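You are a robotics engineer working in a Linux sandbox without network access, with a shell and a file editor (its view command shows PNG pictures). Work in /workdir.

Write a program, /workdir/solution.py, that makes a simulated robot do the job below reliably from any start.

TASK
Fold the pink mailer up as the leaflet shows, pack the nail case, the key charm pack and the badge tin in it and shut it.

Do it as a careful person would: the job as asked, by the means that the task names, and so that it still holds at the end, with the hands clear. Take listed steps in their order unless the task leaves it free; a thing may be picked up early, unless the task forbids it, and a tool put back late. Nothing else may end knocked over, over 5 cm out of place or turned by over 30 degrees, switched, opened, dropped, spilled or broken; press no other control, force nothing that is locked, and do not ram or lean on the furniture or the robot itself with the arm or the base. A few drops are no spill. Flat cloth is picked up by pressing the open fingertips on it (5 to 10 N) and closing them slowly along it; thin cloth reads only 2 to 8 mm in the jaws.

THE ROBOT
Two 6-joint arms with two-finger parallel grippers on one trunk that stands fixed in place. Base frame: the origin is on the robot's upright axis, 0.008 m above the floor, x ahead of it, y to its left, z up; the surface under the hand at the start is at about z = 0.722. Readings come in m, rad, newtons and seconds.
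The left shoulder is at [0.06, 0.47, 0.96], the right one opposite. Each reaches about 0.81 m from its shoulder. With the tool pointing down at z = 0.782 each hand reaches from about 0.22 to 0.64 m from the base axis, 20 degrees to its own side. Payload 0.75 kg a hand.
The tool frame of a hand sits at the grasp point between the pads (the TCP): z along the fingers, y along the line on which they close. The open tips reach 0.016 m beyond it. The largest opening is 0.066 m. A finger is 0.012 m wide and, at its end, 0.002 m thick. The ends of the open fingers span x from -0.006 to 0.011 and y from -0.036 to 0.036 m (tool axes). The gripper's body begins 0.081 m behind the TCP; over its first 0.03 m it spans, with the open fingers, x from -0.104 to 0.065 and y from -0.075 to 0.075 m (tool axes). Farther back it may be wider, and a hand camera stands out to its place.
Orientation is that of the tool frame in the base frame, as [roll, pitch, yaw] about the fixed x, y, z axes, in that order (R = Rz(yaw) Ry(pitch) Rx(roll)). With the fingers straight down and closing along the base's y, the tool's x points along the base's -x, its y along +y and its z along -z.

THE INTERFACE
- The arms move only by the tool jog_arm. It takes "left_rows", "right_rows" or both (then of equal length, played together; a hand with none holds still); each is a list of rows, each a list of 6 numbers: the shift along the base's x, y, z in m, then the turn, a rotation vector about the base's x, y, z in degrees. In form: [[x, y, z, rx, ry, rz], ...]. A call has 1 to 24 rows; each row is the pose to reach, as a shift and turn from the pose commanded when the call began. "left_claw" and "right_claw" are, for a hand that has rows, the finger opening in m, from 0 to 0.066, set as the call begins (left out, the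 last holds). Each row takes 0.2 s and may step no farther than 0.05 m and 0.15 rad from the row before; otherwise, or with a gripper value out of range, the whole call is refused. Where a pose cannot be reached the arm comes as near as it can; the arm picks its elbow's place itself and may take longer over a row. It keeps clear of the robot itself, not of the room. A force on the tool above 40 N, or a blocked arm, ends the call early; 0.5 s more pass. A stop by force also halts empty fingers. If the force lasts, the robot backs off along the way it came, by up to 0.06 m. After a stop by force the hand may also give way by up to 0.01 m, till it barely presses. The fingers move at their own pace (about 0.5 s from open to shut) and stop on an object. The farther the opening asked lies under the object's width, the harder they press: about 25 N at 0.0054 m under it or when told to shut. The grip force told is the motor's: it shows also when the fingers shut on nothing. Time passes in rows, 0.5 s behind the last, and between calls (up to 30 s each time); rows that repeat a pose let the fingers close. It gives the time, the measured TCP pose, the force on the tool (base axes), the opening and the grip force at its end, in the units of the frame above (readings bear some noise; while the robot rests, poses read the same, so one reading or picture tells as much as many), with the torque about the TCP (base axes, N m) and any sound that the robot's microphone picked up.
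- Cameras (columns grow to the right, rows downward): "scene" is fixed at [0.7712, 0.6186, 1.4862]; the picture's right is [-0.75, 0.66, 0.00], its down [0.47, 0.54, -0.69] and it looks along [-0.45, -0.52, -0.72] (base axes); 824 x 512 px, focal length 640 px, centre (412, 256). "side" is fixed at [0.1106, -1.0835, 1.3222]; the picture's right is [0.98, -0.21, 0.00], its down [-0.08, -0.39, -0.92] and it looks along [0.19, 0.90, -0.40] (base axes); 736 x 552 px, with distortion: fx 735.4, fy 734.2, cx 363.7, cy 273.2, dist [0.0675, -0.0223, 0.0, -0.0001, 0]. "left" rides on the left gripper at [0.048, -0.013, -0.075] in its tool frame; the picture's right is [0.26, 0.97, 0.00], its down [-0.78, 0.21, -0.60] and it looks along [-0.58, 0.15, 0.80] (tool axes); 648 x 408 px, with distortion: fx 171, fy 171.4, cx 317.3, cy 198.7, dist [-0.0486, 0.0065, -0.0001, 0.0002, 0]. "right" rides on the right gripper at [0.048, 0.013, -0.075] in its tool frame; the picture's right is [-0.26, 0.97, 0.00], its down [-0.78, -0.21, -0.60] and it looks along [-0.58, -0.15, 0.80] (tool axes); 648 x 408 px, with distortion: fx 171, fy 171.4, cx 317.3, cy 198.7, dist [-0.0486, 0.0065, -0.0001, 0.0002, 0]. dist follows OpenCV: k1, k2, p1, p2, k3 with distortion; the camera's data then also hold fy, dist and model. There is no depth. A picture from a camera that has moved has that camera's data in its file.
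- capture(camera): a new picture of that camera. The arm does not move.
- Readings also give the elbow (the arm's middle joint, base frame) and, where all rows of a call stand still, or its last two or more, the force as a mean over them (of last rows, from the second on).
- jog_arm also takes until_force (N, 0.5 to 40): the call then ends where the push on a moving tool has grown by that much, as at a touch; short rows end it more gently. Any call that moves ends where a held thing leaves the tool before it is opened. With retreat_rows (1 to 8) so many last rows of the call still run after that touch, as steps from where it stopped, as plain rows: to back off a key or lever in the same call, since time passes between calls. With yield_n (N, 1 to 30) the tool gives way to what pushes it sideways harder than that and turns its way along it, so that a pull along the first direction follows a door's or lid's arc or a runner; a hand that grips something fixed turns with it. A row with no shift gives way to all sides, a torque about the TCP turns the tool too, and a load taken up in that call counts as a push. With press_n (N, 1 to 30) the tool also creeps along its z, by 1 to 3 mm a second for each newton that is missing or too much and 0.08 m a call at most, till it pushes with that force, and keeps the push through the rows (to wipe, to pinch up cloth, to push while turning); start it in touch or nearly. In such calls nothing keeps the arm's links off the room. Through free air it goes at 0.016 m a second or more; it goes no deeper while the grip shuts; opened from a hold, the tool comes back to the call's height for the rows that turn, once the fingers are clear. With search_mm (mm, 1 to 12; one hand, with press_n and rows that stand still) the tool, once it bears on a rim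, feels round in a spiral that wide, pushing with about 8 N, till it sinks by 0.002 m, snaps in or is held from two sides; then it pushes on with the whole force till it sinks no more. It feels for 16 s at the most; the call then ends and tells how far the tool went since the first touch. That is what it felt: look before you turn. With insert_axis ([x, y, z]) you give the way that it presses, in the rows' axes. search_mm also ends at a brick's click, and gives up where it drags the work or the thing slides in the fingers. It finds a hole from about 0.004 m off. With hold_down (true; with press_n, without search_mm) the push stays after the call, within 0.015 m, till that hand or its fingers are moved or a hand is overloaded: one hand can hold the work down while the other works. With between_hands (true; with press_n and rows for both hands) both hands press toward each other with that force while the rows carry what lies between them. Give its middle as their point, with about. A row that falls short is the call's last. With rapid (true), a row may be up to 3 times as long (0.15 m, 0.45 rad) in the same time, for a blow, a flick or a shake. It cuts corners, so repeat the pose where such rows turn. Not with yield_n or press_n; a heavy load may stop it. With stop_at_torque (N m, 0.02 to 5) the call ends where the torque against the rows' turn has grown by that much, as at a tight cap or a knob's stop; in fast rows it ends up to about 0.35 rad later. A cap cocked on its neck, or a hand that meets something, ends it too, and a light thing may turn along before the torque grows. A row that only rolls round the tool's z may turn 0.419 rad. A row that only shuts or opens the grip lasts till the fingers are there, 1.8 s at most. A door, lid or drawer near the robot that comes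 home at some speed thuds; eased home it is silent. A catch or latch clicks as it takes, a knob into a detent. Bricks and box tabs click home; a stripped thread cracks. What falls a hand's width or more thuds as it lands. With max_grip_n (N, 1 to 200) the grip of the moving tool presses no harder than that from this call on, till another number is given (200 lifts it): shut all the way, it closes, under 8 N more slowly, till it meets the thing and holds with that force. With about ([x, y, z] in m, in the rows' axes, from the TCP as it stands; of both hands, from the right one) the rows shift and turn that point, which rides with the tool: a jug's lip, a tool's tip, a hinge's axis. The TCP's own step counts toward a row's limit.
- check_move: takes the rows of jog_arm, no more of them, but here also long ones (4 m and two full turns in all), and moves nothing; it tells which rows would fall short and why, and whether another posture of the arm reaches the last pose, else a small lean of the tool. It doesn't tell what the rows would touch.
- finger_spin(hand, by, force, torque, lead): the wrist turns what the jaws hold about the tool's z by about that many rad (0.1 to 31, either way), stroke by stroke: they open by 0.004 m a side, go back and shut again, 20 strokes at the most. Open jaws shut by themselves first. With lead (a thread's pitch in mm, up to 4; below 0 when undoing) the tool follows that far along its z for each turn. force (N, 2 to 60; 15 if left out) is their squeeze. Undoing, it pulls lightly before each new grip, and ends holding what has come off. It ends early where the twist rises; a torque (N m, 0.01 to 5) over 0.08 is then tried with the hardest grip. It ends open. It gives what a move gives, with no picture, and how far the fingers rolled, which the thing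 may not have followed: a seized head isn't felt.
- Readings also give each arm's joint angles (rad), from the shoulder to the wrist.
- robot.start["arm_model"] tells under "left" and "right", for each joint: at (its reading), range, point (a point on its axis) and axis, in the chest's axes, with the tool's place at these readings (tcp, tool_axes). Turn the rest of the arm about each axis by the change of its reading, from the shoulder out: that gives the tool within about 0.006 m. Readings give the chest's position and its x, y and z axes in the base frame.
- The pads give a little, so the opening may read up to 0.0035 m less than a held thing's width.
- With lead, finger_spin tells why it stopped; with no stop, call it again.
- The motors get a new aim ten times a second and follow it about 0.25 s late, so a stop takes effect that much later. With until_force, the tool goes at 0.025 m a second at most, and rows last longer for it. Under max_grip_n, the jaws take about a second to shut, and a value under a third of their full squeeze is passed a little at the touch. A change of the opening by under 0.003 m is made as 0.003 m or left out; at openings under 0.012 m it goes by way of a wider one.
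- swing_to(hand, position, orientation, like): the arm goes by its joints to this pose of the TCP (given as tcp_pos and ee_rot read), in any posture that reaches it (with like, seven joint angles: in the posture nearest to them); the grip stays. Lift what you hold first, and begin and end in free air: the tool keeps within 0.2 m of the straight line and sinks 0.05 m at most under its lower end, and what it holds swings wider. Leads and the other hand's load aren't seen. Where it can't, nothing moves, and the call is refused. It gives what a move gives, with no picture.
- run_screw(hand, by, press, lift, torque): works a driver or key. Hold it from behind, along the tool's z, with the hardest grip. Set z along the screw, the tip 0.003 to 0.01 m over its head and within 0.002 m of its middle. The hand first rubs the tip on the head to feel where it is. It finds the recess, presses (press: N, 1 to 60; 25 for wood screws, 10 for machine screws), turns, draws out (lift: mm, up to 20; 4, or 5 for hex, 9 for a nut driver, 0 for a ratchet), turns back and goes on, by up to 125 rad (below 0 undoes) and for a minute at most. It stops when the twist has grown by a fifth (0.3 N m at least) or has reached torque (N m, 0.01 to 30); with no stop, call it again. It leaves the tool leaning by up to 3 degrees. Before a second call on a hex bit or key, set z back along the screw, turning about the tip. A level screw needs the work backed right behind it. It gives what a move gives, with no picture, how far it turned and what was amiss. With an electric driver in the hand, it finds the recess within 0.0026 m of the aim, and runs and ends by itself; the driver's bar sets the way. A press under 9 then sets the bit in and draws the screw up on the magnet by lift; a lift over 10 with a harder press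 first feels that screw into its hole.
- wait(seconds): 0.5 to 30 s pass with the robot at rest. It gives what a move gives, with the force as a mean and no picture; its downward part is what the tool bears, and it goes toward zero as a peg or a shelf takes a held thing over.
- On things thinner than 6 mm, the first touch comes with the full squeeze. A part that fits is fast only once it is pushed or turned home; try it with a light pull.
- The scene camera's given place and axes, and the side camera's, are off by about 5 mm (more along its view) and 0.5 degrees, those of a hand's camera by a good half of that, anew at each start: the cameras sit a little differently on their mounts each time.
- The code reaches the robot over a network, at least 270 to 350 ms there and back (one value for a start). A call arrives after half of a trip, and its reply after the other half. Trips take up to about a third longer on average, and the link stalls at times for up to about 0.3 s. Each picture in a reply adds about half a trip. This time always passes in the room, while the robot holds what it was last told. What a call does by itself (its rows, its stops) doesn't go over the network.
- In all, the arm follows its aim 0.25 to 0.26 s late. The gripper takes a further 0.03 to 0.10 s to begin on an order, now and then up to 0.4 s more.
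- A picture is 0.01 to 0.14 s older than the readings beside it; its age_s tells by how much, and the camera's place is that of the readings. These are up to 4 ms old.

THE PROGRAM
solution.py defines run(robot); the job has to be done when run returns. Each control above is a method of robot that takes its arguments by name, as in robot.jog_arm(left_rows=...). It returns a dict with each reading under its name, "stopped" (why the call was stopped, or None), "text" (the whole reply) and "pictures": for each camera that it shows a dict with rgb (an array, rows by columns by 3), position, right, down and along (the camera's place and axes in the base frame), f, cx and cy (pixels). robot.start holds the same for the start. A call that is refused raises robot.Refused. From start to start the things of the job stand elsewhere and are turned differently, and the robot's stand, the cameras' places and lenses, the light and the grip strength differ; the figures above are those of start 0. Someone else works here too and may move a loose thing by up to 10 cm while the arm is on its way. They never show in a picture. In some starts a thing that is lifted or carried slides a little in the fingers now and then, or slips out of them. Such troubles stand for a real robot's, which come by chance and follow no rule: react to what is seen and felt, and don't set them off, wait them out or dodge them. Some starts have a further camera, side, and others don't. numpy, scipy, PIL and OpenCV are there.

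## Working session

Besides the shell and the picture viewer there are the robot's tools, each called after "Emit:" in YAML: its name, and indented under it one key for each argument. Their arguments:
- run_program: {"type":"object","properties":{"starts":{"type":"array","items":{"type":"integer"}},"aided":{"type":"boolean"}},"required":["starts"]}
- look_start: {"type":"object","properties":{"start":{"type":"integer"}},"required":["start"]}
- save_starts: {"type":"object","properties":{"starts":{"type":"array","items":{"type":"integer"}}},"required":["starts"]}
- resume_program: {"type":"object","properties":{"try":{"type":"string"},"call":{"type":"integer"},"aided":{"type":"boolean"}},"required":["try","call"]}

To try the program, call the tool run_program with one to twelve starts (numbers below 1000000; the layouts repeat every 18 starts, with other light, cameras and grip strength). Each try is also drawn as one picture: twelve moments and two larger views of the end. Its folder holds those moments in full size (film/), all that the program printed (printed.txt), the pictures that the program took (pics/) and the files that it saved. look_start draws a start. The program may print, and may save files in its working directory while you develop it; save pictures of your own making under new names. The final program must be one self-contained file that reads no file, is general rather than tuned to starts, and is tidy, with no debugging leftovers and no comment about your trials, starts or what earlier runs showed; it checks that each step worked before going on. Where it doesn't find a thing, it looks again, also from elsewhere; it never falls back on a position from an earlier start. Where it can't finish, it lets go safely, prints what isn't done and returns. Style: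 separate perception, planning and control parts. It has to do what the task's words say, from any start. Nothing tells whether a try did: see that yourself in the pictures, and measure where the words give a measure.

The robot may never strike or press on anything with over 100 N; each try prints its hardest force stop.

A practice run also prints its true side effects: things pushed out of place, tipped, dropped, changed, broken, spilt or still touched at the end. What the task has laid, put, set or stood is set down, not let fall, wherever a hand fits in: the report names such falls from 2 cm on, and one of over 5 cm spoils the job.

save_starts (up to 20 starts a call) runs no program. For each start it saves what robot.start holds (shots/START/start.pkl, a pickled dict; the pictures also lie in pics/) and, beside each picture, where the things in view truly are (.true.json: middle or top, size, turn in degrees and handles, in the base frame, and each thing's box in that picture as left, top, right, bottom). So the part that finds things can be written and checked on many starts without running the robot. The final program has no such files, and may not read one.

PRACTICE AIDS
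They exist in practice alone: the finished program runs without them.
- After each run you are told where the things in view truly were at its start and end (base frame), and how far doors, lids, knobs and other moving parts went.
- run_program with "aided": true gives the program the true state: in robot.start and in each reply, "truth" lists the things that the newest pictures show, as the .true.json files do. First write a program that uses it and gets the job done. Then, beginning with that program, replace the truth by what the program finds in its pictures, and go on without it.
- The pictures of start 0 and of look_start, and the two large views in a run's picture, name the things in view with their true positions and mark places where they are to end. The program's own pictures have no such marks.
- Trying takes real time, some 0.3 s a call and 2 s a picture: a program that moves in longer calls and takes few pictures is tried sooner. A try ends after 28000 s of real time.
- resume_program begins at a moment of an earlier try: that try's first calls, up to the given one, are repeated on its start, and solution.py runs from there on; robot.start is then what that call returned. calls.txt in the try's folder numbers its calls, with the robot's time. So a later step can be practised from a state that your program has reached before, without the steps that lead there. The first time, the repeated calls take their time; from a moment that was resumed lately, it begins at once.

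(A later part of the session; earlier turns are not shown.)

```bash
cd /workdir && sed -n 520,1020p solution.py
```

```text
        frames = stacked_frames(folds)
        inside = self.covered(frame, frames)
        band = np.any([self.covered(frame.moved(rz(way) @ U * 45), frames) for way in range(45, 360, 90)], 0) & ~inside
        within, around = (np.sum(self.votes[part] > 0) / (part.sum() + 5) for part in (inside, band))
        return max(0, within - around)

    def climb(self, frame, folds, steps):
        """Shifts and turns the frame, by steps of so many mm, as long as the outline fits better."""
        frames = stacked_frames(folds)
        best = self.score(frame, frames)
        ways = [np.array(way) - 1 for way in np.ndindex(3, 3, 3) if 0 < np.abs(np.array(way) - 1).sum() < 3]
        for step in steps:
            for _ in range(8):
                before = best
                for way in ways:
                    other = Frame(frame.world([*way[:2] * step, 0]), frame.heading + way[2] * step / 2.2)
                    score = self.score(other, frames)
                    if score > best + 2:
                        frame, best = other, score
                if best == before:
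                    break
        return frame, best

    def sweep(self, frame, folds, name, span):
        """The angle within the span at which a flap fits best."""
        angles = np.arange(span[0], span[1] + 1, 4.0)
        scores = [self.score(frame, stacked_frames({**folds, name: a})) for a in angles]
        return angles[np.argmax(scores - abs(angles - folds.get(name, 0)) * 0.05)]


def fit_mailer(view, frame, folds, spans, pivot, guesses, searches):
    """The mailer's frame and folds as one picture shows them, truest at the pivot.

    The creases named in spans may stand anywhere within them, the others about as the folds say.
    """
    outline = Outline(view, frame.origin)
    spread = np.r_[[0.01] * 3, 0.008, 0.008, 0.1,
                   [12 if name in spans else 3 if abs(folds.get(name, 0)) > 3 else 0.7 for name in CREASES]]
    fits = []
    for guess, steps in itertools.product(guesses, searches):
        start, angles = outline.climb(guess, folds, steps)[0], dict(folds)
        for name, span in spans.items():
            angles[name] = outline.sweep(start, angles, name, span)
        angles = np.array([angles.get(name, 0) for name in CREASES])
        own = copy.copy(view)
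        change, _, support = fit_camera(
            own, lambda reach, by: rim_offsets(own, start, dict(zip(CREASES, angles + by)), reach),
            (16, 12, 9, 7, 5, 4, 3, 3), spread)
        turn = view.axes @ own.axes.T
        heading = start.heading + np.degrees(log_rot(turn)[2])
        lever = start.local(own.place + (pivot - view.place) @ turn)
        found = Frame(pivot - rz(heading) @ lever * MM, heading), dict(zip(CREASES, angles + change))
        agreement = outline.agreement(*found)
        fits.append(Fit(support * agreement ** 4, support, agreement, *found))
    return max(fits, key=lambda fit: fit.merit)


def follow_mailer(view, frame, folds, spans):
    """Fits the mailer where it was; unless it clearly is still there, also all round that place."""
    fit = fit_mailer(view, frame, folds, spans, frame.origin, [frame], ((), (24, 12, 6, 3)))
    if fit.merit < 140 or frame.distance(fit.frame) > 25:
        guesses = [frame.moved(rz(way) @ U * 70, turn) for way in range(0, 360, 60) for turn in (-15, 15)]
        other = fit_mailer(view, frame, folds, spans, frame.origin, guesses, [(24, 12, 6, 3)])
        if other.merit > 1.1 * fit.merit:
            return other
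    return fit


def flap_angle(view, frame, folds, name):
    """How far an upright ear or wing is folded in. It may stand against other card, so its pale top edge is sought."""
    outline = np.array(PANELS[name][3])
    outline = outline[np.argsort(-abs(outline[:, 0]))[:2 if "wing" in name else 3]]
    edge = np.vstack([np.linspace((*a, 0), (*b, 0), 12) for a, b in zip(outline, outline[1:])])

    def paleness(angle):
        r, t = panel_frames({**folds, name: angle})[name]
        along = frame.axes @ r @ (edge[-1] - edge[0])
        red = tint(profiles(view, frame.world(edge @ r.T + t), along, np.arange(-7, 7.01, 0.5))[1])[..., 0]
        ridge = np.minimum(red[:, :-12], red[:, 12:]) - red[:, 6:-6]
        return np.clip(np.nan_to_num(ridge), 0, 0.15).mean(0).max()

    score, angle = max((paleness(angle), angle) for angle in range(-10, 111, 3))
    return angle if score > 0.035 else folds[name]


def in_work_area(points):
    return (abs(points[..., 0] - 0.45) < 0.32) & (abs(points[..., 1]) < 0.68)


def table_tint(view, height):
    """The tint of the table as this camera renders it."""
    pixels = np.mgrid[2:view.rgb.shape[1]:4, 2:view.rgb.shape[0]:4].reshape(2, -1).T
    colour = view.smooth[pixels[:, 1], pixels[:, 0]][in_work_area(view.on_plane(pixels, height))]
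    tints = tint(colour[(colour.max(1) > 70) & (colour.max(1) < 245)])
    tints = tints[tints[:, 0] < np.percentile(tints[:, 0], 10) + 0.12]
    return np.median(tints, axis=0)


def bare_table(view):
    """1 for the pixels that show the table."""
    off = tint(view.smooth) - view.table
    return np.float32((abs(off[..., 0]) < 0.17) & (abs(off[..., 1]) < 0.22) & (view.smooth.max(2) > 60))


def free_radius(view, middle, ignored, radius):
    """A function that tells how far the bare table reaches round a place, in mm; one round patch counts as bare."""
    half, cell = 70, 4
    bare = np.nan_to_num(view.from_above(bare_table(view), middle, half, cell))

    def cell_of(place):
        return np.int32(np.round((place - middle)[:2] / MM / cell)) + half

    cv2.circle(bare, cell_of(ignored)[::-1].tolist(), int(radius / cell), 1, -1)
    room = cv2.distanceTransform(np.uint8(cv2.medianBlur(bare, 5) > 0.5), cv2.DIST_L2, 3) * cell
    return lambda place: room[tuple(cell_of(place))]


def find_blank(views, height):
    """Roughly where the flat blank lies, from all these views together: (score, frame)."""
    middle, half, cell = np.array([0.4, 0, height]), 140, 5
    plan = 0
    for view in views:
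        off = tint(view.smooth) - view.pink
        card = (abs(off[..., 0]) < 0.2) & (abs(off[..., 1]) < 0.16) & (view.smooth.max(2) > 60)
        plan = plan + np.nan_to_num(view.from_above(card - bare_table(view), middle, half, cell))
    plan = np.clip(plan, -1.5, 1.5)
    blank = np.float32(PANEL_MAP.T[::cell, ::cell] < 255)
    reach = MAP_MIDDLE // cell

    def fit(heading):
        body = cv2.warpAffine(blank, cv2.getRotationMatrix2D((reach, reach), heading, 1), blank.shape)
        kernel = 1.6 * body - 0.6 * cv2.dilate(body, np.ones((9, 9)))
        _, score, _, (y, x) = cv2.minMaxLoc(cv2.matchTemplate(plan, kernel / body.sum(), cv2.TM_CCORR))
        return score, Frame(middle + np.array([x + reach - half, y + reach - half, 0]) * cell * MM, heading)

    return max(map(fit, range(-180, 180, 3)), key=lambda found: found[0])


def card_tint(view, frame):
    """The tint of the flat blank as this camera renders it."""
    cells = np.argwhere(cv2.erode(np.uint8(PANEL_MAP.T < 255), np.ones((31, 31))))[::40] - MAP_MIDDLE
    colour = sample_image(view.smooth, view.project(frame.world(np.c_[cells, np.full(len(cells), CARD)]))[None])[0]
    tints = tint(colour[(colour.max(1) > 70) & (colour.max(1) < 250)])
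    tints = tints[np.linalg.norm(tints - view.pink, axis=1) < 0.2]
    return np.median(tints, axis=0) if len(tints) > 100 else view.pink


def ramp(values, none, full):
    return np.clip((values - none) / (full - none), 0, 1)


def likeness(colour, table, name):
    """How much each pixel looks like a thing, from 0 to 1, given the table's tint."""
    red, blue = np.moveaxis(tint(colour) - table, -1, 0)
    if name == "nail case":
        like = ramp(red, -0.06, -0.3) * ramp(blue, -0.3, -0.1)
    elif name == "key charm pack":
        like = ramp(blue, -0.2, -0.65) * ramp(red + 0.45 * blue, 0.25, 0.1)
    else:
        like = ramp(blue - 0.35 * red, 0.1, 0.36) * ramp(red, 0.02, 0.15)
    return np.float32(like * ramp(colour.max(-1), 25, 50))


def thing_outline(name, heading):
    length, width, _ = THINGS[name]
    if length == width:
        return np.c_[cos(np.arange(0, 360, 10)), sin(np.arange(0, 360, 10))] * width / 2
    return np.array([(1, 1), (-1, 1), (-1, -1), (1, -1)]) * (length / 2, width / 2) @ rz(heading)[:2, :2].T


def match_thing(view, like, name, middle):
    """The best fit of a thing's outline with its top near this point: (score, frame at the middle of its foot)."""
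    height, half, play = THINGS[name][2], 75, 36
    plan = np.nan_to_num(view.from_above(like, middle, half + play))
    eye = (view.place - middle) / MM

    def fit(heading):
        top = thing_outline(name, heading)
        hull = cv2.convexHull(np.int32((np.r_[top, top + (eye[:2] - top) * height / (eye[2] + height)] + half) * 16))
        body = cv2.fillConvexPoly(np.zeros((2 * half + 1,) * 2, np.float32), hull, 1, shift=4).T
        edge = body - cv2.GaussianBlur(body, (0, 0), 3.5)
        kernel = edge / np.maximum(edge, 0).sum() + 0.2 * body / body.sum()
        _, score, _, (y, x) = cv2.minMaxLoc(cv2.matchTemplate(plan, kernel, cv2.TM_CCORR))
        return score, Frame(middle + np.array([x - play, y - play, -height]) * MM, heading)

    if THINGS[name][0] == THINGS[name][1]:
        return fit(0)
    rough = max(range(0, 180, 6), key=lambda heading: fit(heading)[0])
    return max(map(fit, range(rough - 3, rough + 4)), key=lambda found: found[0])


def find_thing(view, name, floor):
    """Where a thing lies that has its foot at this height: (score, frame)."""
    length, width, height = THINGS[name]
    like = likeness(view.smooth, view.table, name)
    blobs = cv2.morphologyEx(np.uint8(like > 0.6), cv2.MORPH_CLOSE, np.ones((5, 5)))
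    spots = []
    for rim in cv2.findContours(blobs, cv2.RETR_EXTERNAL, cv2.CHAIN_APPROX_SIMPLE)[0]:
        hull = view.on_plane(cv2.convexHull(rim)[:, 0], floor + height * MM)
        share = cv2.contourArea(np.float32(hull[:, :2] / MM)) / (length * width)
        if 0.06 < share < 3 and in_work_area(hull.mean(0)):
            spots.append((abs(np.log(share)), *(hull.max(0) + hull.min(0)) / 2))
    fits = [match_thing(view, like, name, np.array(spot[1:])) for spot in sorted(spots)[:4]]
    return max(fits, key=lambda found: found[0], default=(0, None))


def things_in_tray(view, frame):
    """name -> frame, within the tray's frame, of the things that lie in it, on its base or on each other."""
    found = {}
    for name in THINGS:
        fits = [find_thing(view, name, frame.origin[2] + (CARD + raised) * MM) for raised in (0, 9, 18)]
        score, thing = max(((score * trust, thing) for (score, thing), trust in zip(fits, (1, 0.93, 0.93))),
                           key=lambda fit: fit[0])
        if score > 0.16 and np.all(abs(frame.local(thing.origin)[:2]) < (BASE_U, BASE_V)):
            found[name] = Frame(frame.local(thing.origin) * MM, thing.heading - frame.heading)
    return found


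# ----------------------------------------------------------------------------
# Planning: fingertip poses for each fold. They are laid out for the left hand
# and the mailer's left half; a Side mirrors them for the right.
# ----------------------------------------------------------------------------

ENDS = {"front": -1, "back": 1}
LOCKED = (90, 82, 97)
PIN_OPENING = 13
BERTHS = {"nail case": -58.5, "key charm pack": 53.5, "badge tin": -2}
# How far a hand that takes a thing leans along it and tips across it.
PACKING_SLANT = (15, 0)
TRAY_SLANTS = [(15, tip) for tip in (0, -7, 7, -13, 13)]
ANY_SLANT = TRAY_SLANTS + [(lean, 0) for lean in (0, -15, 28, -28)]
GRIP_HEIGHTS = {"nail case": 7, "key charm pack": 7, "badge tin": 11}
# Place of the fingertips, lean to the side and ahead, and turn of the jaws.
CALIBRATION_VIEWS = (((-10, 170, 250), 0, 0, 0), ((60, 60, 150), 5, -5, -50), ((130, 110, 100), 35, -10, 0),
                     ((60, 160, 120), 0, 20, 70), ((40, 60, 100), 45, 0, 40), ((60, 40, 100), 5, 0, 0),
                     ((100, 170, 110), 50, 4, -90), ((50, 30, 110), 0, -18, -180), ((40, 195, 235), 8, 0, -90))
LOOKOUTS = ((0.32, 0.33), (0.22, 0.38), (0.42, 0.26), (0.42, 0.42), (0.24, 0.22))
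PARKING = [(x, y) for x in np.arange(0.32, 0.53, 0.02) for y in np.arange(0.31, 0.44, 0.02)]


def leaning(out=0, ahead=0):
    """The way from the fingertips to the wrist of a hand that leans to its own side and toward the lid."""
    return rx(-out) @ ry(ahead) @ UP


def on_panel(name, folds, u, v, out=0):
    """Where a point of the flat blank comes to lie; out is its distance from the mid-plane, toward the outside."""
    r, t = panel_frames(folds)[name]
    return r @ [u, v, -out] + t


class Side:
    """The mailer's frame as one hand sees it, with v growing toward that hand."""

    def __init__(self, frame, hand):
        self.frame = frame
        self.flip = np.diag([1.0, SIDE[hand], 1.0])

    def pose(self, place, back, jaw, finger=0):
        """The jaws close along jaw; the point that lies finger mm along it from their middle comes to place."""
        z = -unit(np.asarray(back, float))
        y = unit(jaw - z * (z @ jaw))
        return self.frame.pose(self.flip @ (place - y * finger), self.flip @ np.c_[np.cross(y, z), y, z] @ self.flip)

    def shifted(self, pose, by):
        return pose[0] + self.frame.axes @ self.flip @ by * MM, pose[1]


def backed_off(pose, back=0, up=0):
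    return pose[0] + (UP * up - pose[1][:, 2] * back) * MM, pose[1]


def flat_press(side, u, v, lean=30):
    return side.pose((u, v, CARD - 0.5 + 5 * sin(lean)), leaning(lean), U)


def lever(side, crease, outward, jaw, width, angle, dip=1.9, lean=0):
    """One fingertip on a crease and the other one dip mm lower, at the flap's cut edge; the hand turns with the flap."""
    turn = angle - np.degrees(dip / width)
    back = UP * cos(turn) - outward * sin(turn)
    along = outward * cos(turn) + UP * sin(turn)
    aside = abs(np.cross(outward, UP))
    place = np.r_[crease, CARD - 0.5] + outward + back * 5 * abs(sin(lean))
    sign = jaw @ outward
    return side.pose(place, back * cos(lean) + aside * sin(lean), along * sign, -sign * width / 2)


def under_edge(edge, outward, slope, depth, half):
    """Where a fingertip stands that reaches so deep under a flap's edge, along the given slope."""
    return edge + outward * (half * sin(slope) - depth * cos(slope)) - UP * (half * cos(slope) + depth * sin(slope))


def back_ear_grip(side, wall, ear=None, radius=22, finger=0):
    """A pinch on the back ear; the ear is turned so that the hand stays above the table at every angle of the wall."""
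    name = "left back ear"
    folds = {"back": wall, name: np.interp(wall, (20, 80, 95, 162), (44, 0, 0, -40))}
    r = panel_frames(folds)[name][0]
    place = on_panel(name, folds if ear is None else {**folds, name: ear}, 98, EAR_V + radius)
    return side.pose(place, r @ [cos(66), sin(66), 0], -r[:, 2], finger)


def front_wall_push(side, wall):
    """The outer fingertip of the half-open claw on the front wall's outside."""
    edge = on_panel("front", {"front": wall}, -LID_U, -76)
    place = under_edge(edge, -U, max(wall, 65), 15, 1.5)
    return side.pose(place, leaning(16, -np.interp(wall, (30, 60, 165), (18, 26, 40))), U, -28)


def front_wall_grip(side, wall, v=58, lean=20):
    """The jaws astride the front wall's upper edge."""
    r = ry(wall)
    return side.pose(on_panel("front", {"front": wall}, -BASE_U - 36, v), r @ [-cos(lean), sin(lean), 0], -r[:, 2])


def side_folds(outer, top, inner, hand="left"):
    return {hand + " outer": outer, hand + " top": top, hand + " inner": inner}


def ear_push(side, wall_name, wall, ear):
    """The leading fingertip on the outside of an ear of a standing wall.

    It begins low, where it doesn't tip the wall over; at the back the hand then ducks under the wing.
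    """
    name, end = f"left {wall_name} ear", ENDS[wall_name]
    late = np.interp(ear, (50, 100), (0, 1))
    place = on_panel(name, {wall_name: wall, name: ear}, (BASE_U + 13 + 18 * late) * end, EAR_V + 46 - 9 * late, 4)
    turn = rz(np.interp(ear, (0, 80), (-18 * (end > 0), 0)))
    return side.pose(place, turn @ leaning(48 + (15 if end > 0 else -18) * late, 4), turn @ U, -23 * end)


def ear_pinch(side, wall_name, wall, width):
    """One fingertip on a wall's outside and the other one on its ear, which is folded toward it."""
    end = ENDS[wall_name]
    place = on_panel(wall_name, {wall_name: wall}, 90 * end, EAR_V - 23, CARD / 2)
    return side.pose(place, leaning(63 if end > 0 else 30, 4), U, width / 2 * end)


def side_wall_grip(side, outer, slope):
    """A pinch on the inner wall's cut edge; slope is that wall's angle from the table."""
    top = (slope - outer - 20) / 3
    place = on_panel("left inner", side_folds(outer, top, 2 * top + 20), -4, INNER_V + 46)
    return side.pose(place, leaning(min(90 - slope, 48), np.interp(slope, (50, 80), (6, -4))), V)


def side_wall_press(side, angles, depth):
    """The outer fingertip of the open claw on the inner wall; the hand leans to the front, clear of the lid."""
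    place = on_panel("left inner", side_folds(*angles), -4, INNER_V + depth, 2) + UP * 2
    return side.pose(place, leaning(10, -29), V, 30)


def side_wall_roll(side, angles):
    """The inner fingertip on the inner wall; the other one comes down behind the outer wall: (pose, opening)."""
    roll = angles[1] + angles[2]
    place = on_panel("left inner", side_folds(*angles), -23, INNER_V + np.interp(roll, (60, 100), (46, 51)), 2)
    lean = np.interp(roll, (100, 155), (16, -5))
    width = min(OPEN, (BASE_V + 2 - place[1]) / cos(lean)) if roll > 100 and angles[0] >= 90 else OPEN
    return side.pose(place, leaning(lean, -5), -V, width / 2), width


def side_wall_squeeze(side, lean):
    """The shut jaws astride a side wall that is rolled over, low down."""
    return side.pose(np.array([-23, BASE_V - 3.5 - 25 * sin(lean + 5), 16]), leaning(lean, -5), -V)


def ridge_grip(side):
    """The jaws astride a side wall that is rolled over."""
    return side.pose(np.array([-16, BASE_V - 3.5, 40]), leaning(0, -25), -V)


def ridge_pin(side):
    """One fingertip on the rim of a finished side wall and the other one against its outside, clear of the lid."""
    return side.pose(np.array([-25, BASE_V - 4.5, WALL + CARD]), leaning(62, 4), V, -PIN_OPENING / 2)


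def lid_folds(lid=0, tuck=0, wing=0):
    return {"back": 90, "lid": lid, "tuck": tuck, "left wing": wing}


def tuck_grip(side, tuck):
    """A pinch on the tuck's end, from the side."""
    folds = lid_folds(tuck=tuck)
    r = panel_frames(folds)["tuck"][0]
    return side.pose(on_panel("tuck", folds, TUCK_U + 24, 60), r @ [cos(65), sin(65), 0], r[:, 2])


def wing_push(side, wing):
    """The leading fingertip on the outside of a wing of the upright lid."""
    place = on_panel("left wing", lid_folds(wing=wing), LID_U + 62, LID_V + np.interp(wing, (50, 100), (42, 37)), 4)
    turn = rz(np.interp(wing, (0, 80), (-18, 0)))
    return side.pose(place, turn @ leaning(76, 4), turn @ U, -23)


def wing_pinch(side, width):
    """One fingertip behind the upright lid and the other one on its wing, which is folded toward it."""
    return side.pose(on_panel("lid", lid_folds(), LID_U + 60, LID_V - 23, CARD / 2), leaning(76, 4), U, width / 2)


def tuck_lift(side, lid, tuck):
    """The shut claw, from the side, under the tuck."""
    return side.pose(on_panel("tuck", lid_folds(lid, tuck), TUCK_U + 42, 65, -24), leaning(68, 4), U)


def tuck_guide(side, lid, tuck, pitch, slack=0):
    """The front fingertip on the tuck and the rear one on the lid, or so far behind it: (pose, opening)."""
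    folds = lid_folds(lid, tuck)
    place, jaw = on_panel("tuck", folds, TUCK_U + 43, 30, 2.5), ry(pitch) @ U
    normal = -panel_frames(folds)["lid"][0][:, 2]
    width = (on_panel("lid", folds, LID_U, 0, 2.5) - place) @ normal / (jaw @ normal) + slack
    width = min(width, OPEN)
    return side.pose(place - UP * 4, ry(pitch) @ leaning(14), jaw, -width / 2), width


def lid_push(side, lid, pitch, width):
    """The rear fingertip on the lid's middle; the other one comes clear of the tuck."""
    place = on_panel("lid", lid_folds(lid), LID_U + 68, 30, 2.5)
    return side.pose(place - UP * 4, ry(pitch) @ leaning(14), ry(pitch) @ U, width / 2)


def tipped(pose, pivot, turn):
    r = exp_rot(np.radians(turn))
    return pivot + r @ (pose[0] - pivot), r @ pose[1]


def thing_grip(thing, height=7, slant=PACKING_SLANT):
    """The jaws across the short side of a thing with this frame."""
    lean, tip = slant
    return thing.pose((6 * sin(lean), 0, height), rx(tip) @ ry(-lean) @ rz(180) @ DOWN)


def off_middle(name, lying):
    """Where a thing in the tray is taken, from its middle, so that the hand clears the front wall and the lid."""
    length, width, _ = THINGS[name]
    axis, most = U if length == width else lying.axes @ U, 5 + (length - width) / 2
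    return axis * axis[0] * np.clip(5 - lying.origin[0] / MM, -most, most)


def berth_grip(frame, name, packed):
    """The grip on a thing at its place in the tray.

    Beside a side wall it is tipped, so that the fingers clear that wall. The tin goes midway between the
    other two, and the fingertips stay just above them.
    """
    v, outward = BERTHS[name], np.round(BERTHS[name] / 55)
    neighbours = sorted((corners(other, packed[other])[:, 1] for other in packed if other != name), key=np.mean)
    if not outward and len(neighbours) == 2:
        v = np.clip((neighbours[0].max() + neighbours[1].min()) / 2, -20, 20)
    berth = frame.moved((3 + (off_middle(name, packed[name])[0] / 3 if name in packed else 0), v, CARD))
    grip = thing_grip(berth, GRIP_HEIGHTS[name] + (0 if outward else 7))
    return tipped(grip, berth.world(-V * outward * THINGS[name][1] / 2), berth.axes @ U * outward * 18)


def corners(name, lying):
    return lying.origin[:2] / MM + thing_outline(name, lying.heading)


def lies_clear(name, lying):
    """Whether a thing in the tray leaves room for the wings and the tuck."""
    u, v = corners(name, lying).T
    return u.min() > 4 - BASE_U and abs(v).max() < LID_V - 3


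def thing_radius(name):
    return np.linalg.norm(thing_outline(name, 0)[0])


def in_the_way(name, place, frames):
    """Whether a thing lies where the hands fold the mailer, or where the blank passes through these frames."""
    passing = min(np.linalg.norm(RIM_POINTS - frame.local(place), axis=1).min() for frame in frames)
    return min(abs(place[1]) / MM - 250, passing) < thing_radius(name) + 25


def clearance(frame, pose, opening):
    """How far a hand stays from the tray and its upright lid, in mm."""
    fingers = [(x * reach, s * (opening / 2 + thick), z) for x in (-1, 1) for s in (-1, 1)
               for reach, thick, z in ((7, 2, 16), (16, 13, -10), (25, 26, -40), (25, 34, -60))]
    points = np.vstack([(part[:, None] + part).reshape(-1, 3) / 2 for part in (np.array(fingers) * MM, HAND_CORNERS)])
    u, v, z = frame.local(pose[0] + (points - TIP) @ pose[1].T).T
    to_walls = np.maximum(abs(np.maximum(abs(u) - BASE_U, abs(v) - BASE_V + 4)) - 4, z - WALL - 2)
    to_lid = np.maximum.reduce([abs(u - BASE_U) - 2, abs(v) - 141, WALL - z, z - 240])
    return np.minimum(to_walls, to_lid).min()


def carried(pose, start, frames):
    """The poses of a hand that takes the mailer from its start frame through the others."""
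    return [frame.pose(start.local(pose[0]), start.axes.T @ pose[1]) for frame in frames]


# ----------------------------------------------------------------------------
# Control: true fingertip paths -> jog rows, with the joints' sag and friction fed forward
# ----------------------------------------------------------------------------

ROW_TIME = 0.2
SAG = np.array([0, 3.1, 1.85, 14, 8, 50]) * 1e-3
FRICTION = np.array([3.0, 7.6, 7.7, 2.7, 3.6, 3.8]) * 1e-3
FRICTION_BY_LOAD = np.array([0, 1.4, 0, 0, 0, 0]) * 1e-3
STIFFNESS = np.array([150, 265, 260, 100, 150, 50])
OPEN = 66


class Trouble(Exception):
    """A step that cannot be done as planned."""
```

```bash
cd /workdir && sed -n 1020,1560p solution.py
```

```text
    """A step that cannot be done as planned."""


def gravity_load(hand, q):
    points, axes, tool = chain(hand, q)
    pivots = points[[0, 0, 1, 2, 2, 2]]
    lumps = ((points[1], 1.0, 2), (points[2], 0.5, 3), (points[2] + tool @ [-0.01, 0, 0.09], 0.8, 6))
    load = np.zeros(6)
    for place, mass, carriers in lumps:
        lever = place - pivots[:carriers]
        load[:carriers] += 9.8 * mass * (lever[:, 0] * axes[:carriers, 1] - lever[:, 1] * axes[:carriers, 0])
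    return load


class Arm:
    """One arm's calibration and state. A pose is (place of the fingertips' middle, tool axes)."""

    def __init__(self, hand, reply):
        self.hand = hand
        self.offset = np.zeros(6)
        self.mount = np.zeros(6)
        self.read(reply)
        self.take_over()

    def read(self, reply):
        self.tcp = np.array(reply[self.hand + "_tcp_pos"])
        self.tool = Rotation.from_euler("xyz", reply[self.hand + "_ee_rot"]).as_matrix()
        self.angles = reply[self.hand + "_joint angles"]
        self.bent = 1 if self.angles[5] >= 0 else -1
        self.q = inverse(self.hand, self.tcp, self.tool, self.bent)
        self.force = np.array(reply.get(self.hand + "_mean force", reply[self.hand + "_ft_force"]))
        self.width = reply[self.hand + "_grip_width"] / MM
        self.squeeze = reply[self.hand + "_finger_force"]

    def halt(self):
        """After a stop the robot commands what holds the measured pose; that is known only roughly."""
        self.command = forward(self.hand, self.q - SAG * gravity_load(self.hand, self.q))
        self.adrift = True

    def take_over(self, keep_aim=False):
        """Goes on from the measured pose; an aim that is kept is taken up again with the next move."""
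        self.halt()
        self.slack = keep_aim
        if not keep_aim:
            self.aim = self.q
            self.lean = np.zeros(6)
            self.push = np.zeros(3)

    def true_pose(self, q):
        tcp, tool = forward(self.hand, q + self.offset)
        return tcp + tool @ TIP, tool

    @property
    def pose(self):
        return self.true_pose(self.q)

    @property
    def aimed(self):
        return self.true_pose(self.aim)

    @property
    def held_up(self):
        """How far the fingertips stand above their aim, in mm."""
        return (self.pose[0] - self.aimed[0])[2] / MM

    def joints(self, pose):
        """The joint readings that give a true pose; None where the arm cannot get there."""
        q = inverse(self.hand, pose[0] - pose[1] @ TIP, pose[1], self.bent)
        if q is None:
            return None
        q = q - self.offset
        inside = np.all(q > JOINT_LOW + 0.02) and np.all(q < JOINT_HIGH - 0.02)
        inside = inside and q[2] > 0.36 and abs(q[4]) > 0.12 and not meets_platform(self.hand, q)
        return q if inside or abs(q - self.aim).max() < 0.02 else None

    def ease(self, pose):
        """How far a pose is from the arm's limits, in rad; negative where the arm cannot get there."""
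        q = self.joints(pose)
        return -1 if q is None else min(*(q - JOINT_LOW), *(JOINT_HIGH - q), q[2] - 0.36, abs(q[4]) - 0.12)

    def push_torque(self, q):
        lever = forward(self.hand, q)[1] @ TIP
        return jacobian(self.hand, q).T @ np.r_[self.push, np.cross(lever, self.push)]

    def command_for(self, q, lean):
        load = gravity_load(self.hand, q)
        lead = lean * (FRICTION + FRICTION_BY_LOAD * abs(load)) - SAG * load
        if self.push.any():
            lead = lead + self.push_torque(q) / STIFFNESS
        return forward(self.hand, q + lead)


def blend(a, b, t):
    return a[0] + (b[0] - a[0]) * t, exp_rot(log_rot(b[1] @ a[1].T) * t) @ a[1]


def gap(a, b):
    return np.linalg.norm(b[0] - a[0]), np.linalg.norm(log_rot(b[1] @ a[1].T))


class Rig:
    """Both arms and the cameras."""

    def __init__(self, robot):
        self.robot = robot
        self.reply = robot.start
        self.clicks = 0
        self.arms = {hand: Arm(hand, robot.start) for hand in HANDS}

    def __getitem__(self, hand):
        return self.arms[hand]

    def note(self, reply):
        self.reply = reply
        self.clicks += sum(line.count("click") for line in reply["text"].splitlines() if line.startswith("heard"))
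        for arm in self.arms.values():
            arm.read(reply)

    def call(self, control, **arguments):
        try:
            self.note(control(**arguments))
        except self.robot.Refused as refusal:
            raise Trouble(f"a move was refused: {refusal}") from refusal

    def anchor(self, hand, **posture):
        """Makes the commanded pose known, by a swing to where the hand stands in free air."""
        arm = self[hand]
        command = arm.command_for(arm.q, np.zeros(6))
        angles = Rotation.from_matrix(command[1]).as_euler("xyz")
        self.call(self.robot.swing_to, hand=hand, position=command[0].tolist(), orientation=angles.tolist(), **posture)
        arm.take_over()
        arm.command, arm.adrift = command, False

    def bend_wrist(self, hand, bent):
        """Changes to the posture with the wrist bent forward (1) or back (-1), out on the hand's own side."""
        arm = self[hand]
        if arm.bent != bent:
            s = SIDE[hand]
            self.travel({hand: arm.true_pose(np.radians([-15 * s, -15, 125, -90 * s, 25, 90 * s]))})
            like = np.array(arm.angles)
            like[[4, 6]] -= np.pi * np.sign(like[[4, 6]])
            like[5] *= -1
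            self.anchor(hand, like=like.tolist())

    def sample(self, paths, speed, turn_speed):
        """Rows (aimed joints, friction lean, command) for each hand; waypoints are passed together."""
        rows = {h: [(self[h].aim, self[h].lean, self[h].command)] for h in paths}
        now = {h: self[h].aimed for h in paths}

        def add(states):
            new = {h: (q, lean, self[h].command_for(q, lean)) for h, (q, lean) in states.items()}
            parts = max(max(np.divide(gap(rows[h][-1][2], new[h][2]), (0.048, 0.14))) for h in new)
            for h, (q, lean, command) in new.items():
                last = rows[h][-1][2]
                rows[h] += [(q, lean, blend(last, command, t)) for t in np.linspace(0, 1, int(parts) + 2)[1:]]

        for k in range(max(map(len, paths.values()))):
            goal = {h: path[min(k, len(path) - 1)] for h, path in paths.items()}
            seconds = max(max(np.divide(gap(now[h], goal[h]), (speed, turn_speed))) for h in paths)
            count = int(seconds / ROW_TIME + 0.8) or 1
            for i in range(1, count + 1):
                states, sharp = {}, False
                for h in paths:
                    q = self[h].joints(blend(now[h], goal[h], i / count))
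                    if q is None or abs(q - rows[h][-1][0]).max() > 2:
                        raise Trouble(f"the {h} hand cannot reach {np.round(goal[h][0], 3)}")
                    step = q - rows[h][-1][0]
                    lean = np.clip(rows[h][-1][1] + step / 0.001, -1, 1)
                    sharp |= bool(np.any((abs(lean - rows[h][-1][1]) * abs(step))[1:3] > 0.008))
                    states[h] = (q, lean)
                if sharp and i == 1:
                    add({h: (rows[h][-1][0], states[h][1]) for h in paths})
                add(states)
            now = goal
        return {h: r[1:] for h, r in rows.items()}

    def move(self, paths, speed=0.15, turn_speed=0.65, claws=None, dwell=0, holding=False, **options):
        """Takes each hand's fingertips through its poses; the claws (mm) are set as the move begins."""
        paths = {h: [p] if isinstance(p, tuple) else list(p) for h, p in paths.items()}
        claws, moving = claws or {}, list(paths)
        for h, arm in self.arms.items():
            if h in claws or arm.slack:
                paths.setdefault(h, [arm.aimed])
        rows = {h: r + r[-1:] * dwell for h, r in self.sample(paths, speed, turn_speed).items()}
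        openings = {h + "_claw": round(float(np.clip(width, 0, OPEN)) * MM, 4) for h, width in claws.items()}
        again = True
        while any(rows.values()):
            why = self.play({h: r[:24] for h, r in rows.items()}, {**options, **(openings if again else {})})
            again = "left the tool" in why and not holding
            if again:
                rows = self.rest_of(rows, why)
            elif why:
                for hand, arm in self.arms.items():
                    arm.take_over(keep_aim=hand not in moving)
                raise Trouble(why)
            else:
                rows = {h: r[24:] for h, r in rows.items()}

    def play(self, rows, options):
        """One jog; gives why it ended early, if it did."""
        for h, own in rows.items():
            tcp, tool = self[h].command
            options[h + "_rows"] = [np.r_[p - tcp, np.degrees(log_rot(r @ tool.T))].tolist() for _, _, (p, r) in own]
        self.call(self.robot.jog_arm, **options)
        for h, own in rows.items():
            self[h].aim, self[h].lean, self[h].command = own[-1]
            self[h].slack = False
        return self.reply["stopped"] or ("a hand fell short" if "out of reach" in self.reply["text"] else "")

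    def rest_of(self, rows, why):
        """The rows that go on from a stop, for both hands, since it set both commands to the measured poses."""
        told = re.search(r"row (\d+)", why)
        rows = {h: r[min(int(told[1]) if told else 24, len(r)) - 1:] for h, r in rows.items()}
        count = max(map(len, rows.values()))
        for h, arm in self.arms.items():
            own = rows.get(h, [(arm.aim, arm.lean, arm.command)] * count)
            arm.halt()
            rows[h] = [(*own[0][:2], blend(arm.command, own[0][2], share)) for share in (0.34, 0.67)] + own
        return rows

    def travel(self, paths, claws=None, speed=0.22, **options):
        """Goes through free air from pose to pose by the joints, so that the wrists turn the way they can."""
        dense = {}
        for hand, path in paths.items():
            arm = self[hand]
            stops = [arm.aim] + [arm.joints(p) for p in ([path] if isinstance(path, tuple) else path)]
            if any(q is None for q in stops):
                raise Trouble(f"the {hand} hand cannot reach its work")
            dense[hand] = [arm.true_pose(q) for a, b in zip(stops, stops[1:])
                           for q in np.linspace(a, b, int(abs(b - a).max() / 0.36) + 2)[1:]]
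        self.move(dense, speed, claws=claws, **options)

    def claw(self, hand, width, **options):
        self.move({}, claws={hand: width}, dwell=1, **options)

    def wait(self, seconds):
        self.call(self.robot.wait, seconds=seconds)

    def press(self, forces, **options):
        """Leans the hands down on what they touch with so many newtons, till they are told 0."""
        for hand, force in forces.items():
            arm = self[hand]
            arm.push = np.array([0, 0, -force])
            arm.lean = np.tanh(arm.push_torque(arm.aim) / 0.4)
        self.move({hand: self[hand].aimed for hand in forces}, dwell=2, **options)

    def look(self, name):
        """A new picture; a hand's camera is placed by that arm's calibration."""
        view = View(self.robot.capture(camera=name)["pictures"][name], name)
        if name in HANDS:
            view.ride(self[name])
        return view


# ----------------------------------------------------------------------------
# Control: finding, holding and moving the mailer and the things
# ----------------------------------------------------------------------------

OTHER = {"left": "right", "right": "left"}
TABLE_GUESS = 0.728
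FOLDED_IN = 76


def require(condition, complaint):
    if not condition:
        raise Trouble(complaint)


class Bench:
    """What the robot knows of the work, and the handling that all steps share."""

    def __init__(self, rig):
        self.rig = rig
        self.frame = self.flat_station = None
        self.height = TABLE_GUESS
        self.folds = dict.fromkeys(CREASES, 0.0)
        self.pink = {}
        self.table = {}
        self.nearest = {}
        self.packed = {}
        self.holder = None
        self.load = None

    def side(self, hand):
        return Side(self.frame, hand)

    def station(self, hand, x, y, heading):
        """A place on the table, given for the left hand's work and mirrored for the right one's."""
        return Frame((x, y * SIDE[hand], self.height), heading * SIDE[hand])

    def rest_pose(self, hand, ahead=-25):
        side = Side(Frame(self.frame.origin, np.clip(self.frame.heading, -8, 8)), hand)
        return side.pose((ahead, 195, 235), leaning(8), U)

    def look(self, camera):
        view = self.rig.look(camera)
        view.table, view.pink = self.table[camera], self.pink[camera]
        return view

    def survey(self, hand, spans=None, ahead=-25):
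        """Looks from the hand's own side where the mailer is and how its flaps stand."""
        rig, spans = self.rig, spans or {}
        for _ in range(3):
            rig.travel({hand: self.rest_pose(hand, ahead)}, {hand: OPEN}, dwell=1)
            if rig[hand].adrift:
                rig.anchor(hand)
            view = self.look(hand)
            fit = follow_mailer(view, self.frame, self.folds, spans)
            require(fit.support > 100 and fit.agreement > 0.68, "the mailer does not look as it should")
            jump = self.frame.distance(fit.frame)
            self.frame, self.folds = Frame(np.r_[fit.frame.origin[:2], self.height], fit.frame.heading), fit.folds
            if jump < 40:
                break
        return view

    def check_flaps(self, hand, names, spans=None, ahead=-25):
        """Makes sure that these ears or wings stay square to their walls."""
        view = self.survey(hand, {**(spans or {}), **dict.fromkeys(names, (-20, 100))}, ahead)
        self.folds.update({name: flap_angle(view, self.frame, self.folds, name) for name in names})
        for name in names:
            require(self.folds[name] > FOLDED_IN, f"the {name} does not stay folded in")

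    def trim(self, hand):
        """Corrects the mailer's place for a hand that is close to its work; gives the picture."""
        view = self.look(hand)
        fit = fit_mailer(view, self.frame, self.folds, {}, self.rig[hand].pose[0], [self.frame], ((), (8, 4)))
        require(fit.support > 25 and fit.agreement > 0.6 and self.frame.distance(fit.frame) < 30, "the mailer has moved")
        self.frame = fit.frame
        return view

    def spot(self, view, name, floor=0):
        score, thing = find_thing(view, name, self.height + floor * MM)
        return thing if score > 0.24 else None

    def approach(self, hand, pose, claw, back=0, up=0):
        """Comes from the hand's own side to a pose that lies back and up from the given one."""
        near = backed_off(pose, back, up)
        over = (np.r_[near[0][:2], max(near[0][2], self.height + 0.1)], pose[1])
        if self.rig[hand].adrift:
            self.rig.anchor(hand)
        self.rig.travel({hand: [(self.rest_pose(hand)[0], pose[1]), over, near]}, {hand: claw}, dwell=1)

    def leave(self, hand, back=0, up=0, claw=None):
        """Lets go and goes back to the hand's own side."""
        arm = self.rig[hand]
        if arm.push.any():
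            self.rig.press({hand: 0})
        if claw is not None:
            self.rig.claw(hand, claw)
        near = backed_off(arm.aimed, back, up)
        over = (np.r_[near[0][:2], max(near[0][2], self.height + 0.1)], near[1])
        self.rig.move({hand: [near, over, (self.rest_pose(hand)[0], near[1])]})

    def pinch(self, hand, what, widths=(0.8, 5)):
        self.rig.claw(hand, 0)
        self.feel(hand, what, widths)

    def feel(self, hand, what, widths=(0.8, 14)):
        require(widths[0] < self.rig[hand].width < widths[1], f"the {what} is not in the {hand} hand's fingers")

    def hold_down(self, hand, pose, width=OPEN, force=18):
        """Sets the fingertips on the flat card and keeps pressing."""
        self.approach(hand, pose, width, back=50)
        self.rig.move({hand: backed_off(pose, up=6)})
        self.rig.move({hand: pose}, 0.02)
        self.rig.press({hand: force})

    def slide(self, goal, hands=HANDS):
        """Takes the mailer along to a new place with the hands that hold it."""
        frames = self.frame.way_to(goal)
        self.rig.move({hand: carried(self.rig[hand].aimed, self.frame, frames) for hand in hands}, 0.05, 0.3)
        self.frame = goal

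    def lean_for(self, hand, path, width):
        """Sets the fingertips on the card to drag it; an arm that draws in loses some of its push, so it gets more."""
        outward = unit(path[-1][0] - path[0][0])[:2] @ unit((path[0][0] - shoulder(hand))[:2])
        self.hold_down(hand, path[0], width, 14 - 7 * outward)

    def drag(self, goal):
        """Drags the flat blank to the goal's place with one hand's fingertips."""
        goal = Frame(goal.origin, self.frame.heading)
        frames = [self.frame] + self.frame.way_to(goal)

        def path(hand, turn):
            touch = self.side(hand).pose((20, 0, CARD + 1.5) + rz(turn) @ V * 30, rz(turn) @ leaning(22), rz(turn) @ U)
            return carried(touch, self.frame, frames)

        hand, turn = max(itertools.product(HANDS, range(-180, 180, 15)),
                         key=lambda way: min(map(self.rig[way[0]].ease, path(*way))))
        self.lean_for(hand, path(hand, turn), OPEN)
        self.slide(goal, [hand])
        self.leave(hand, up=40)
        self.survey(hand)

    def turn(self, goal):
        """Turns and shifts the mailer toward the goal, with both hands' fingertips on its flat side flaps."""
        by = goal.heading - self.frame.heading
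        by = np.clip(by + np.clip(by, -4, 4), -48, 48)
        frames = [self.frame] + self.frame.way_to(Frame(goal.origin, self.frame.heading + by))
        across = rz(-self.frame.heading - by / 2) @ V * (125 if abs(self.frame.heading) < 50 else 105)
        paths = {hand: [flat_press(Side(Frame(frame.world(across * SIDE[hand]), 0), hand), 0, 0, 33) for frame in frames]
                 for hand in HANDS}
        for hand, path in paths.items():
            self.lean_for(hand, path, 0)
        self.rig.move(paths, 0.04)
        self.frame = frames[-1]
        for hand in HANDS:
            self.leave(hand, up=40)
        self.survey("left")

    def bring(self, goal, within=20):
        """Brings the mailer within so many mm of a place, while its side flaps still lie flat."""
        for _ in range(5):
            if self.frame.distance(goal) < within:
                return
            far = np.linalg.norm(self.frame.local(goal.origin)) > 50
            (self.drag if far and self.folds["back"] < 15 else self.turn)(goal)
        require(self.frame.distance(goal) < 30, "the mailer does not follow the fingers")

    def hold(self, hand, station):
        """Takes the mailer by a standing wall, slides it to the station and keeps it down."""
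        self.release()
        self.survey(hand)
        rig, side = self.rig, self.side(hand)
        rolled = all(self.folds[own + " top"] > 72 for own in HANDS)
        if not rolled:
            grip, widths = front_wall_grip(side, self.folds["front"]), (0.8, 6)
        elif rig[hand].ease(side.shifted(ridge_grip(side), (-4, 0, -4))) > 0:
            grip, widths = ridge_grip(side), (6, 13)
        else:
            grip, widths = front_wall_grip(side, 90, 36, 3), (0.8, 6)
        self.approach(hand, grip, 34, back=15, up=27)
        rig.move({hand: grip}, 0.06)
        self.pinch(hand, "wall", widths)
        self.holder = hand, {"back": 15, "up": 35} if rolled else {"back": 50}
        if not rolled:
            self.folds["front"] = 90
            rig.move({hand: front_wall_grip(side, 90)}, 0.03)
        if self.frame.distance(station) > 6:
            self.slide(station, [hand])
        rig.press({hand: 8})

    def release(self):
        """Takes the hand off that holds the mailer."""
        if self.holder:
            (hand, way), self.holder = self.holder, None
            self.leave(hand, claw=30, **way)
            self.survey(hand)

    def steady_for(self, hand, spans=None):
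        """Has the other hand hold the mailer, and this one look where it then lies."""
        other = OTHER[hand]
        if not (self.holder and self.holder[0] == other and self.rig[other].width > 0.8):
            self.hold(other, self.station(hand, 0.395, 0.005, 0 if self.packed else 3))
        self.survey(hand, spans)

    def set_down(self, grip, opening):
        """Lowers the thing in the fingers till it stands, and lets go."""
        rig, (hand, name, _) = self.rig, self.load
        rig.move({hand: grip}, 0.03, dwell=1)
        rig.move({}, claws={hand: THINGS[name][1] + opening}, max_grip_n=200, dwell=3)
        self.load = None
        rig.move({hand: [backed_off(grip, 20), backed_off(grip, 75)]}, 0.06)

    def put_back(self):
        """Returns a thing that is still in the fingers to where it was taken."""
        (hand, name, grip), rig = self.load, self.rig
        self.feel(hand, name, (THINGS[name][1] - 6, OPEN - 3))
        place, tool = rig[hand].aimed
        height = max(place[2], grip[0][2] + (0.08 if self.folds["back"] > 45 else 0.03))
        rig.travel({hand: [(np.r_[place[:2], height], tool), (np.r_[grip[0][:2], height], grip[1]),
                           backed_off(grip, 14)]}, speed=0.12, holding=True)
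        self.set_down(grip, 8)

    def let_go(self):
        """Frees both hands, wherever they are, and takes them back to their sides."""
        rig = self.rig
        if self.load:
            with contextlib.suppress(Trouble):
                self.put_back()
        for hand in sorted(HANDS, key=lambda hand: rig[hand].push.any()):
            with contextlib.suppress(Trouble):
                rig.press({hand: 0})
                rig.claw(hand, max(rig[hand].width + 6, 28), max_grip_n=200)
            if abs(rig[hand].pose[0] - self.rest_pose(hand)[0]).max() > 0.03:
                for back, up in ((45, 15), (25, 25)):
                    with contextlib.suppress(Trouble):
                        rig.move({hand: backed_off(rig[hand].aimed, back, up)}, 0.08)
            with contextlib.suppress(Trouble):
                self.leave(hand)
            with contextlib.suppress(Trouble):
                rig.bend_wrist(hand, 1)
                rig.travel({hand: self.rest_pose(hand)})
                rig.anchor(hand)
        self.holder = self.load = None


class Opening(Bench):
    """The steps on the flat blank."""

    def find_mailer(self):
        """Takes the hands aside and finds the flat blank in the pictures of all cameras."""
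        rig = self.rig
        if not self.table:
            for name, picture in rig.robot.start["pictures"].items():
                self.table[name] = table_tint(View(picture, name), self.height)
                self.pink[name] = self.table[name] + PINK_OVER_TABLE
        for hand in HANDS:
            rig.anchor(hand)
        for y in (0.3, 0.18, 0.38):
            rig.travel({hand: (np.array([0.33, SIDE[hand] * y, 0.98]), DOWN) for hand in HANDS}, dwell=1)
            score, frame = find_blank([self.look(camera) for camera in self.table], self.height)
            if score > 0.6:
                self.frame = frame
                rig.travel({hand: (np.array([0.33, SIDE[hand] * 0.36, 0.98]), DOWN) for hand in HANDS})
                return
        raise Trouble("the flat mailer is nowhere in sight")

    def calibrate(self, count=None):
        """Finds each arm's joint offsets and the blank's true place from pictures of its outline."""
        rig, fits, mounts = self.rig, [], dict.fromkeys(HANDS, (np.zeros(6), np.eye(6), 0))
        self.find_mailer()
        start = self.frame
        for hand in HANDS:
            side = Side(self.station(hand, 0.33, 0, 0), hand)
            for place, out, ahead, turn in CALIBRATION_VIEWS[:count]:
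                rig.travel({hand: side.pose(place, leaning(out, ahead), rz(turn) @ V)}, {hand: OPEN}, dwell=2)
                view = self.look(hand)
                mounts[hand] = max(mounts[hand], fit_mount(view, rig[hand].width), key=lambda mount: mount[2])
                view.place, view.axes = carried((view.place, view.axes), self.frame, [start])[0]
                information, support = fit_camera_to_blank(view, start)
                if support > 60:
                    fits.append((view, information))
                    found, self.frame, errors = solve_calibration(fits, mounts, start)
                    for arm, own in zip(rig.arms.values(), found):
                        arm.offset, arm.mount = own
            tints = [card_tint(view, start) for view, _ in fits if view.name == hand]
            rig.travel({hand: side.pose((0, 300, 235), leaning(8), U)})
            require(len(tints) >= 3, f"the {hand} camera does not make out the mailer's outline")
            self.pink[hand] = np.median(tints, axis=0)
        require(np.percentile(errors, 75) < 9, "the pictures of the mailer do not agree")
```

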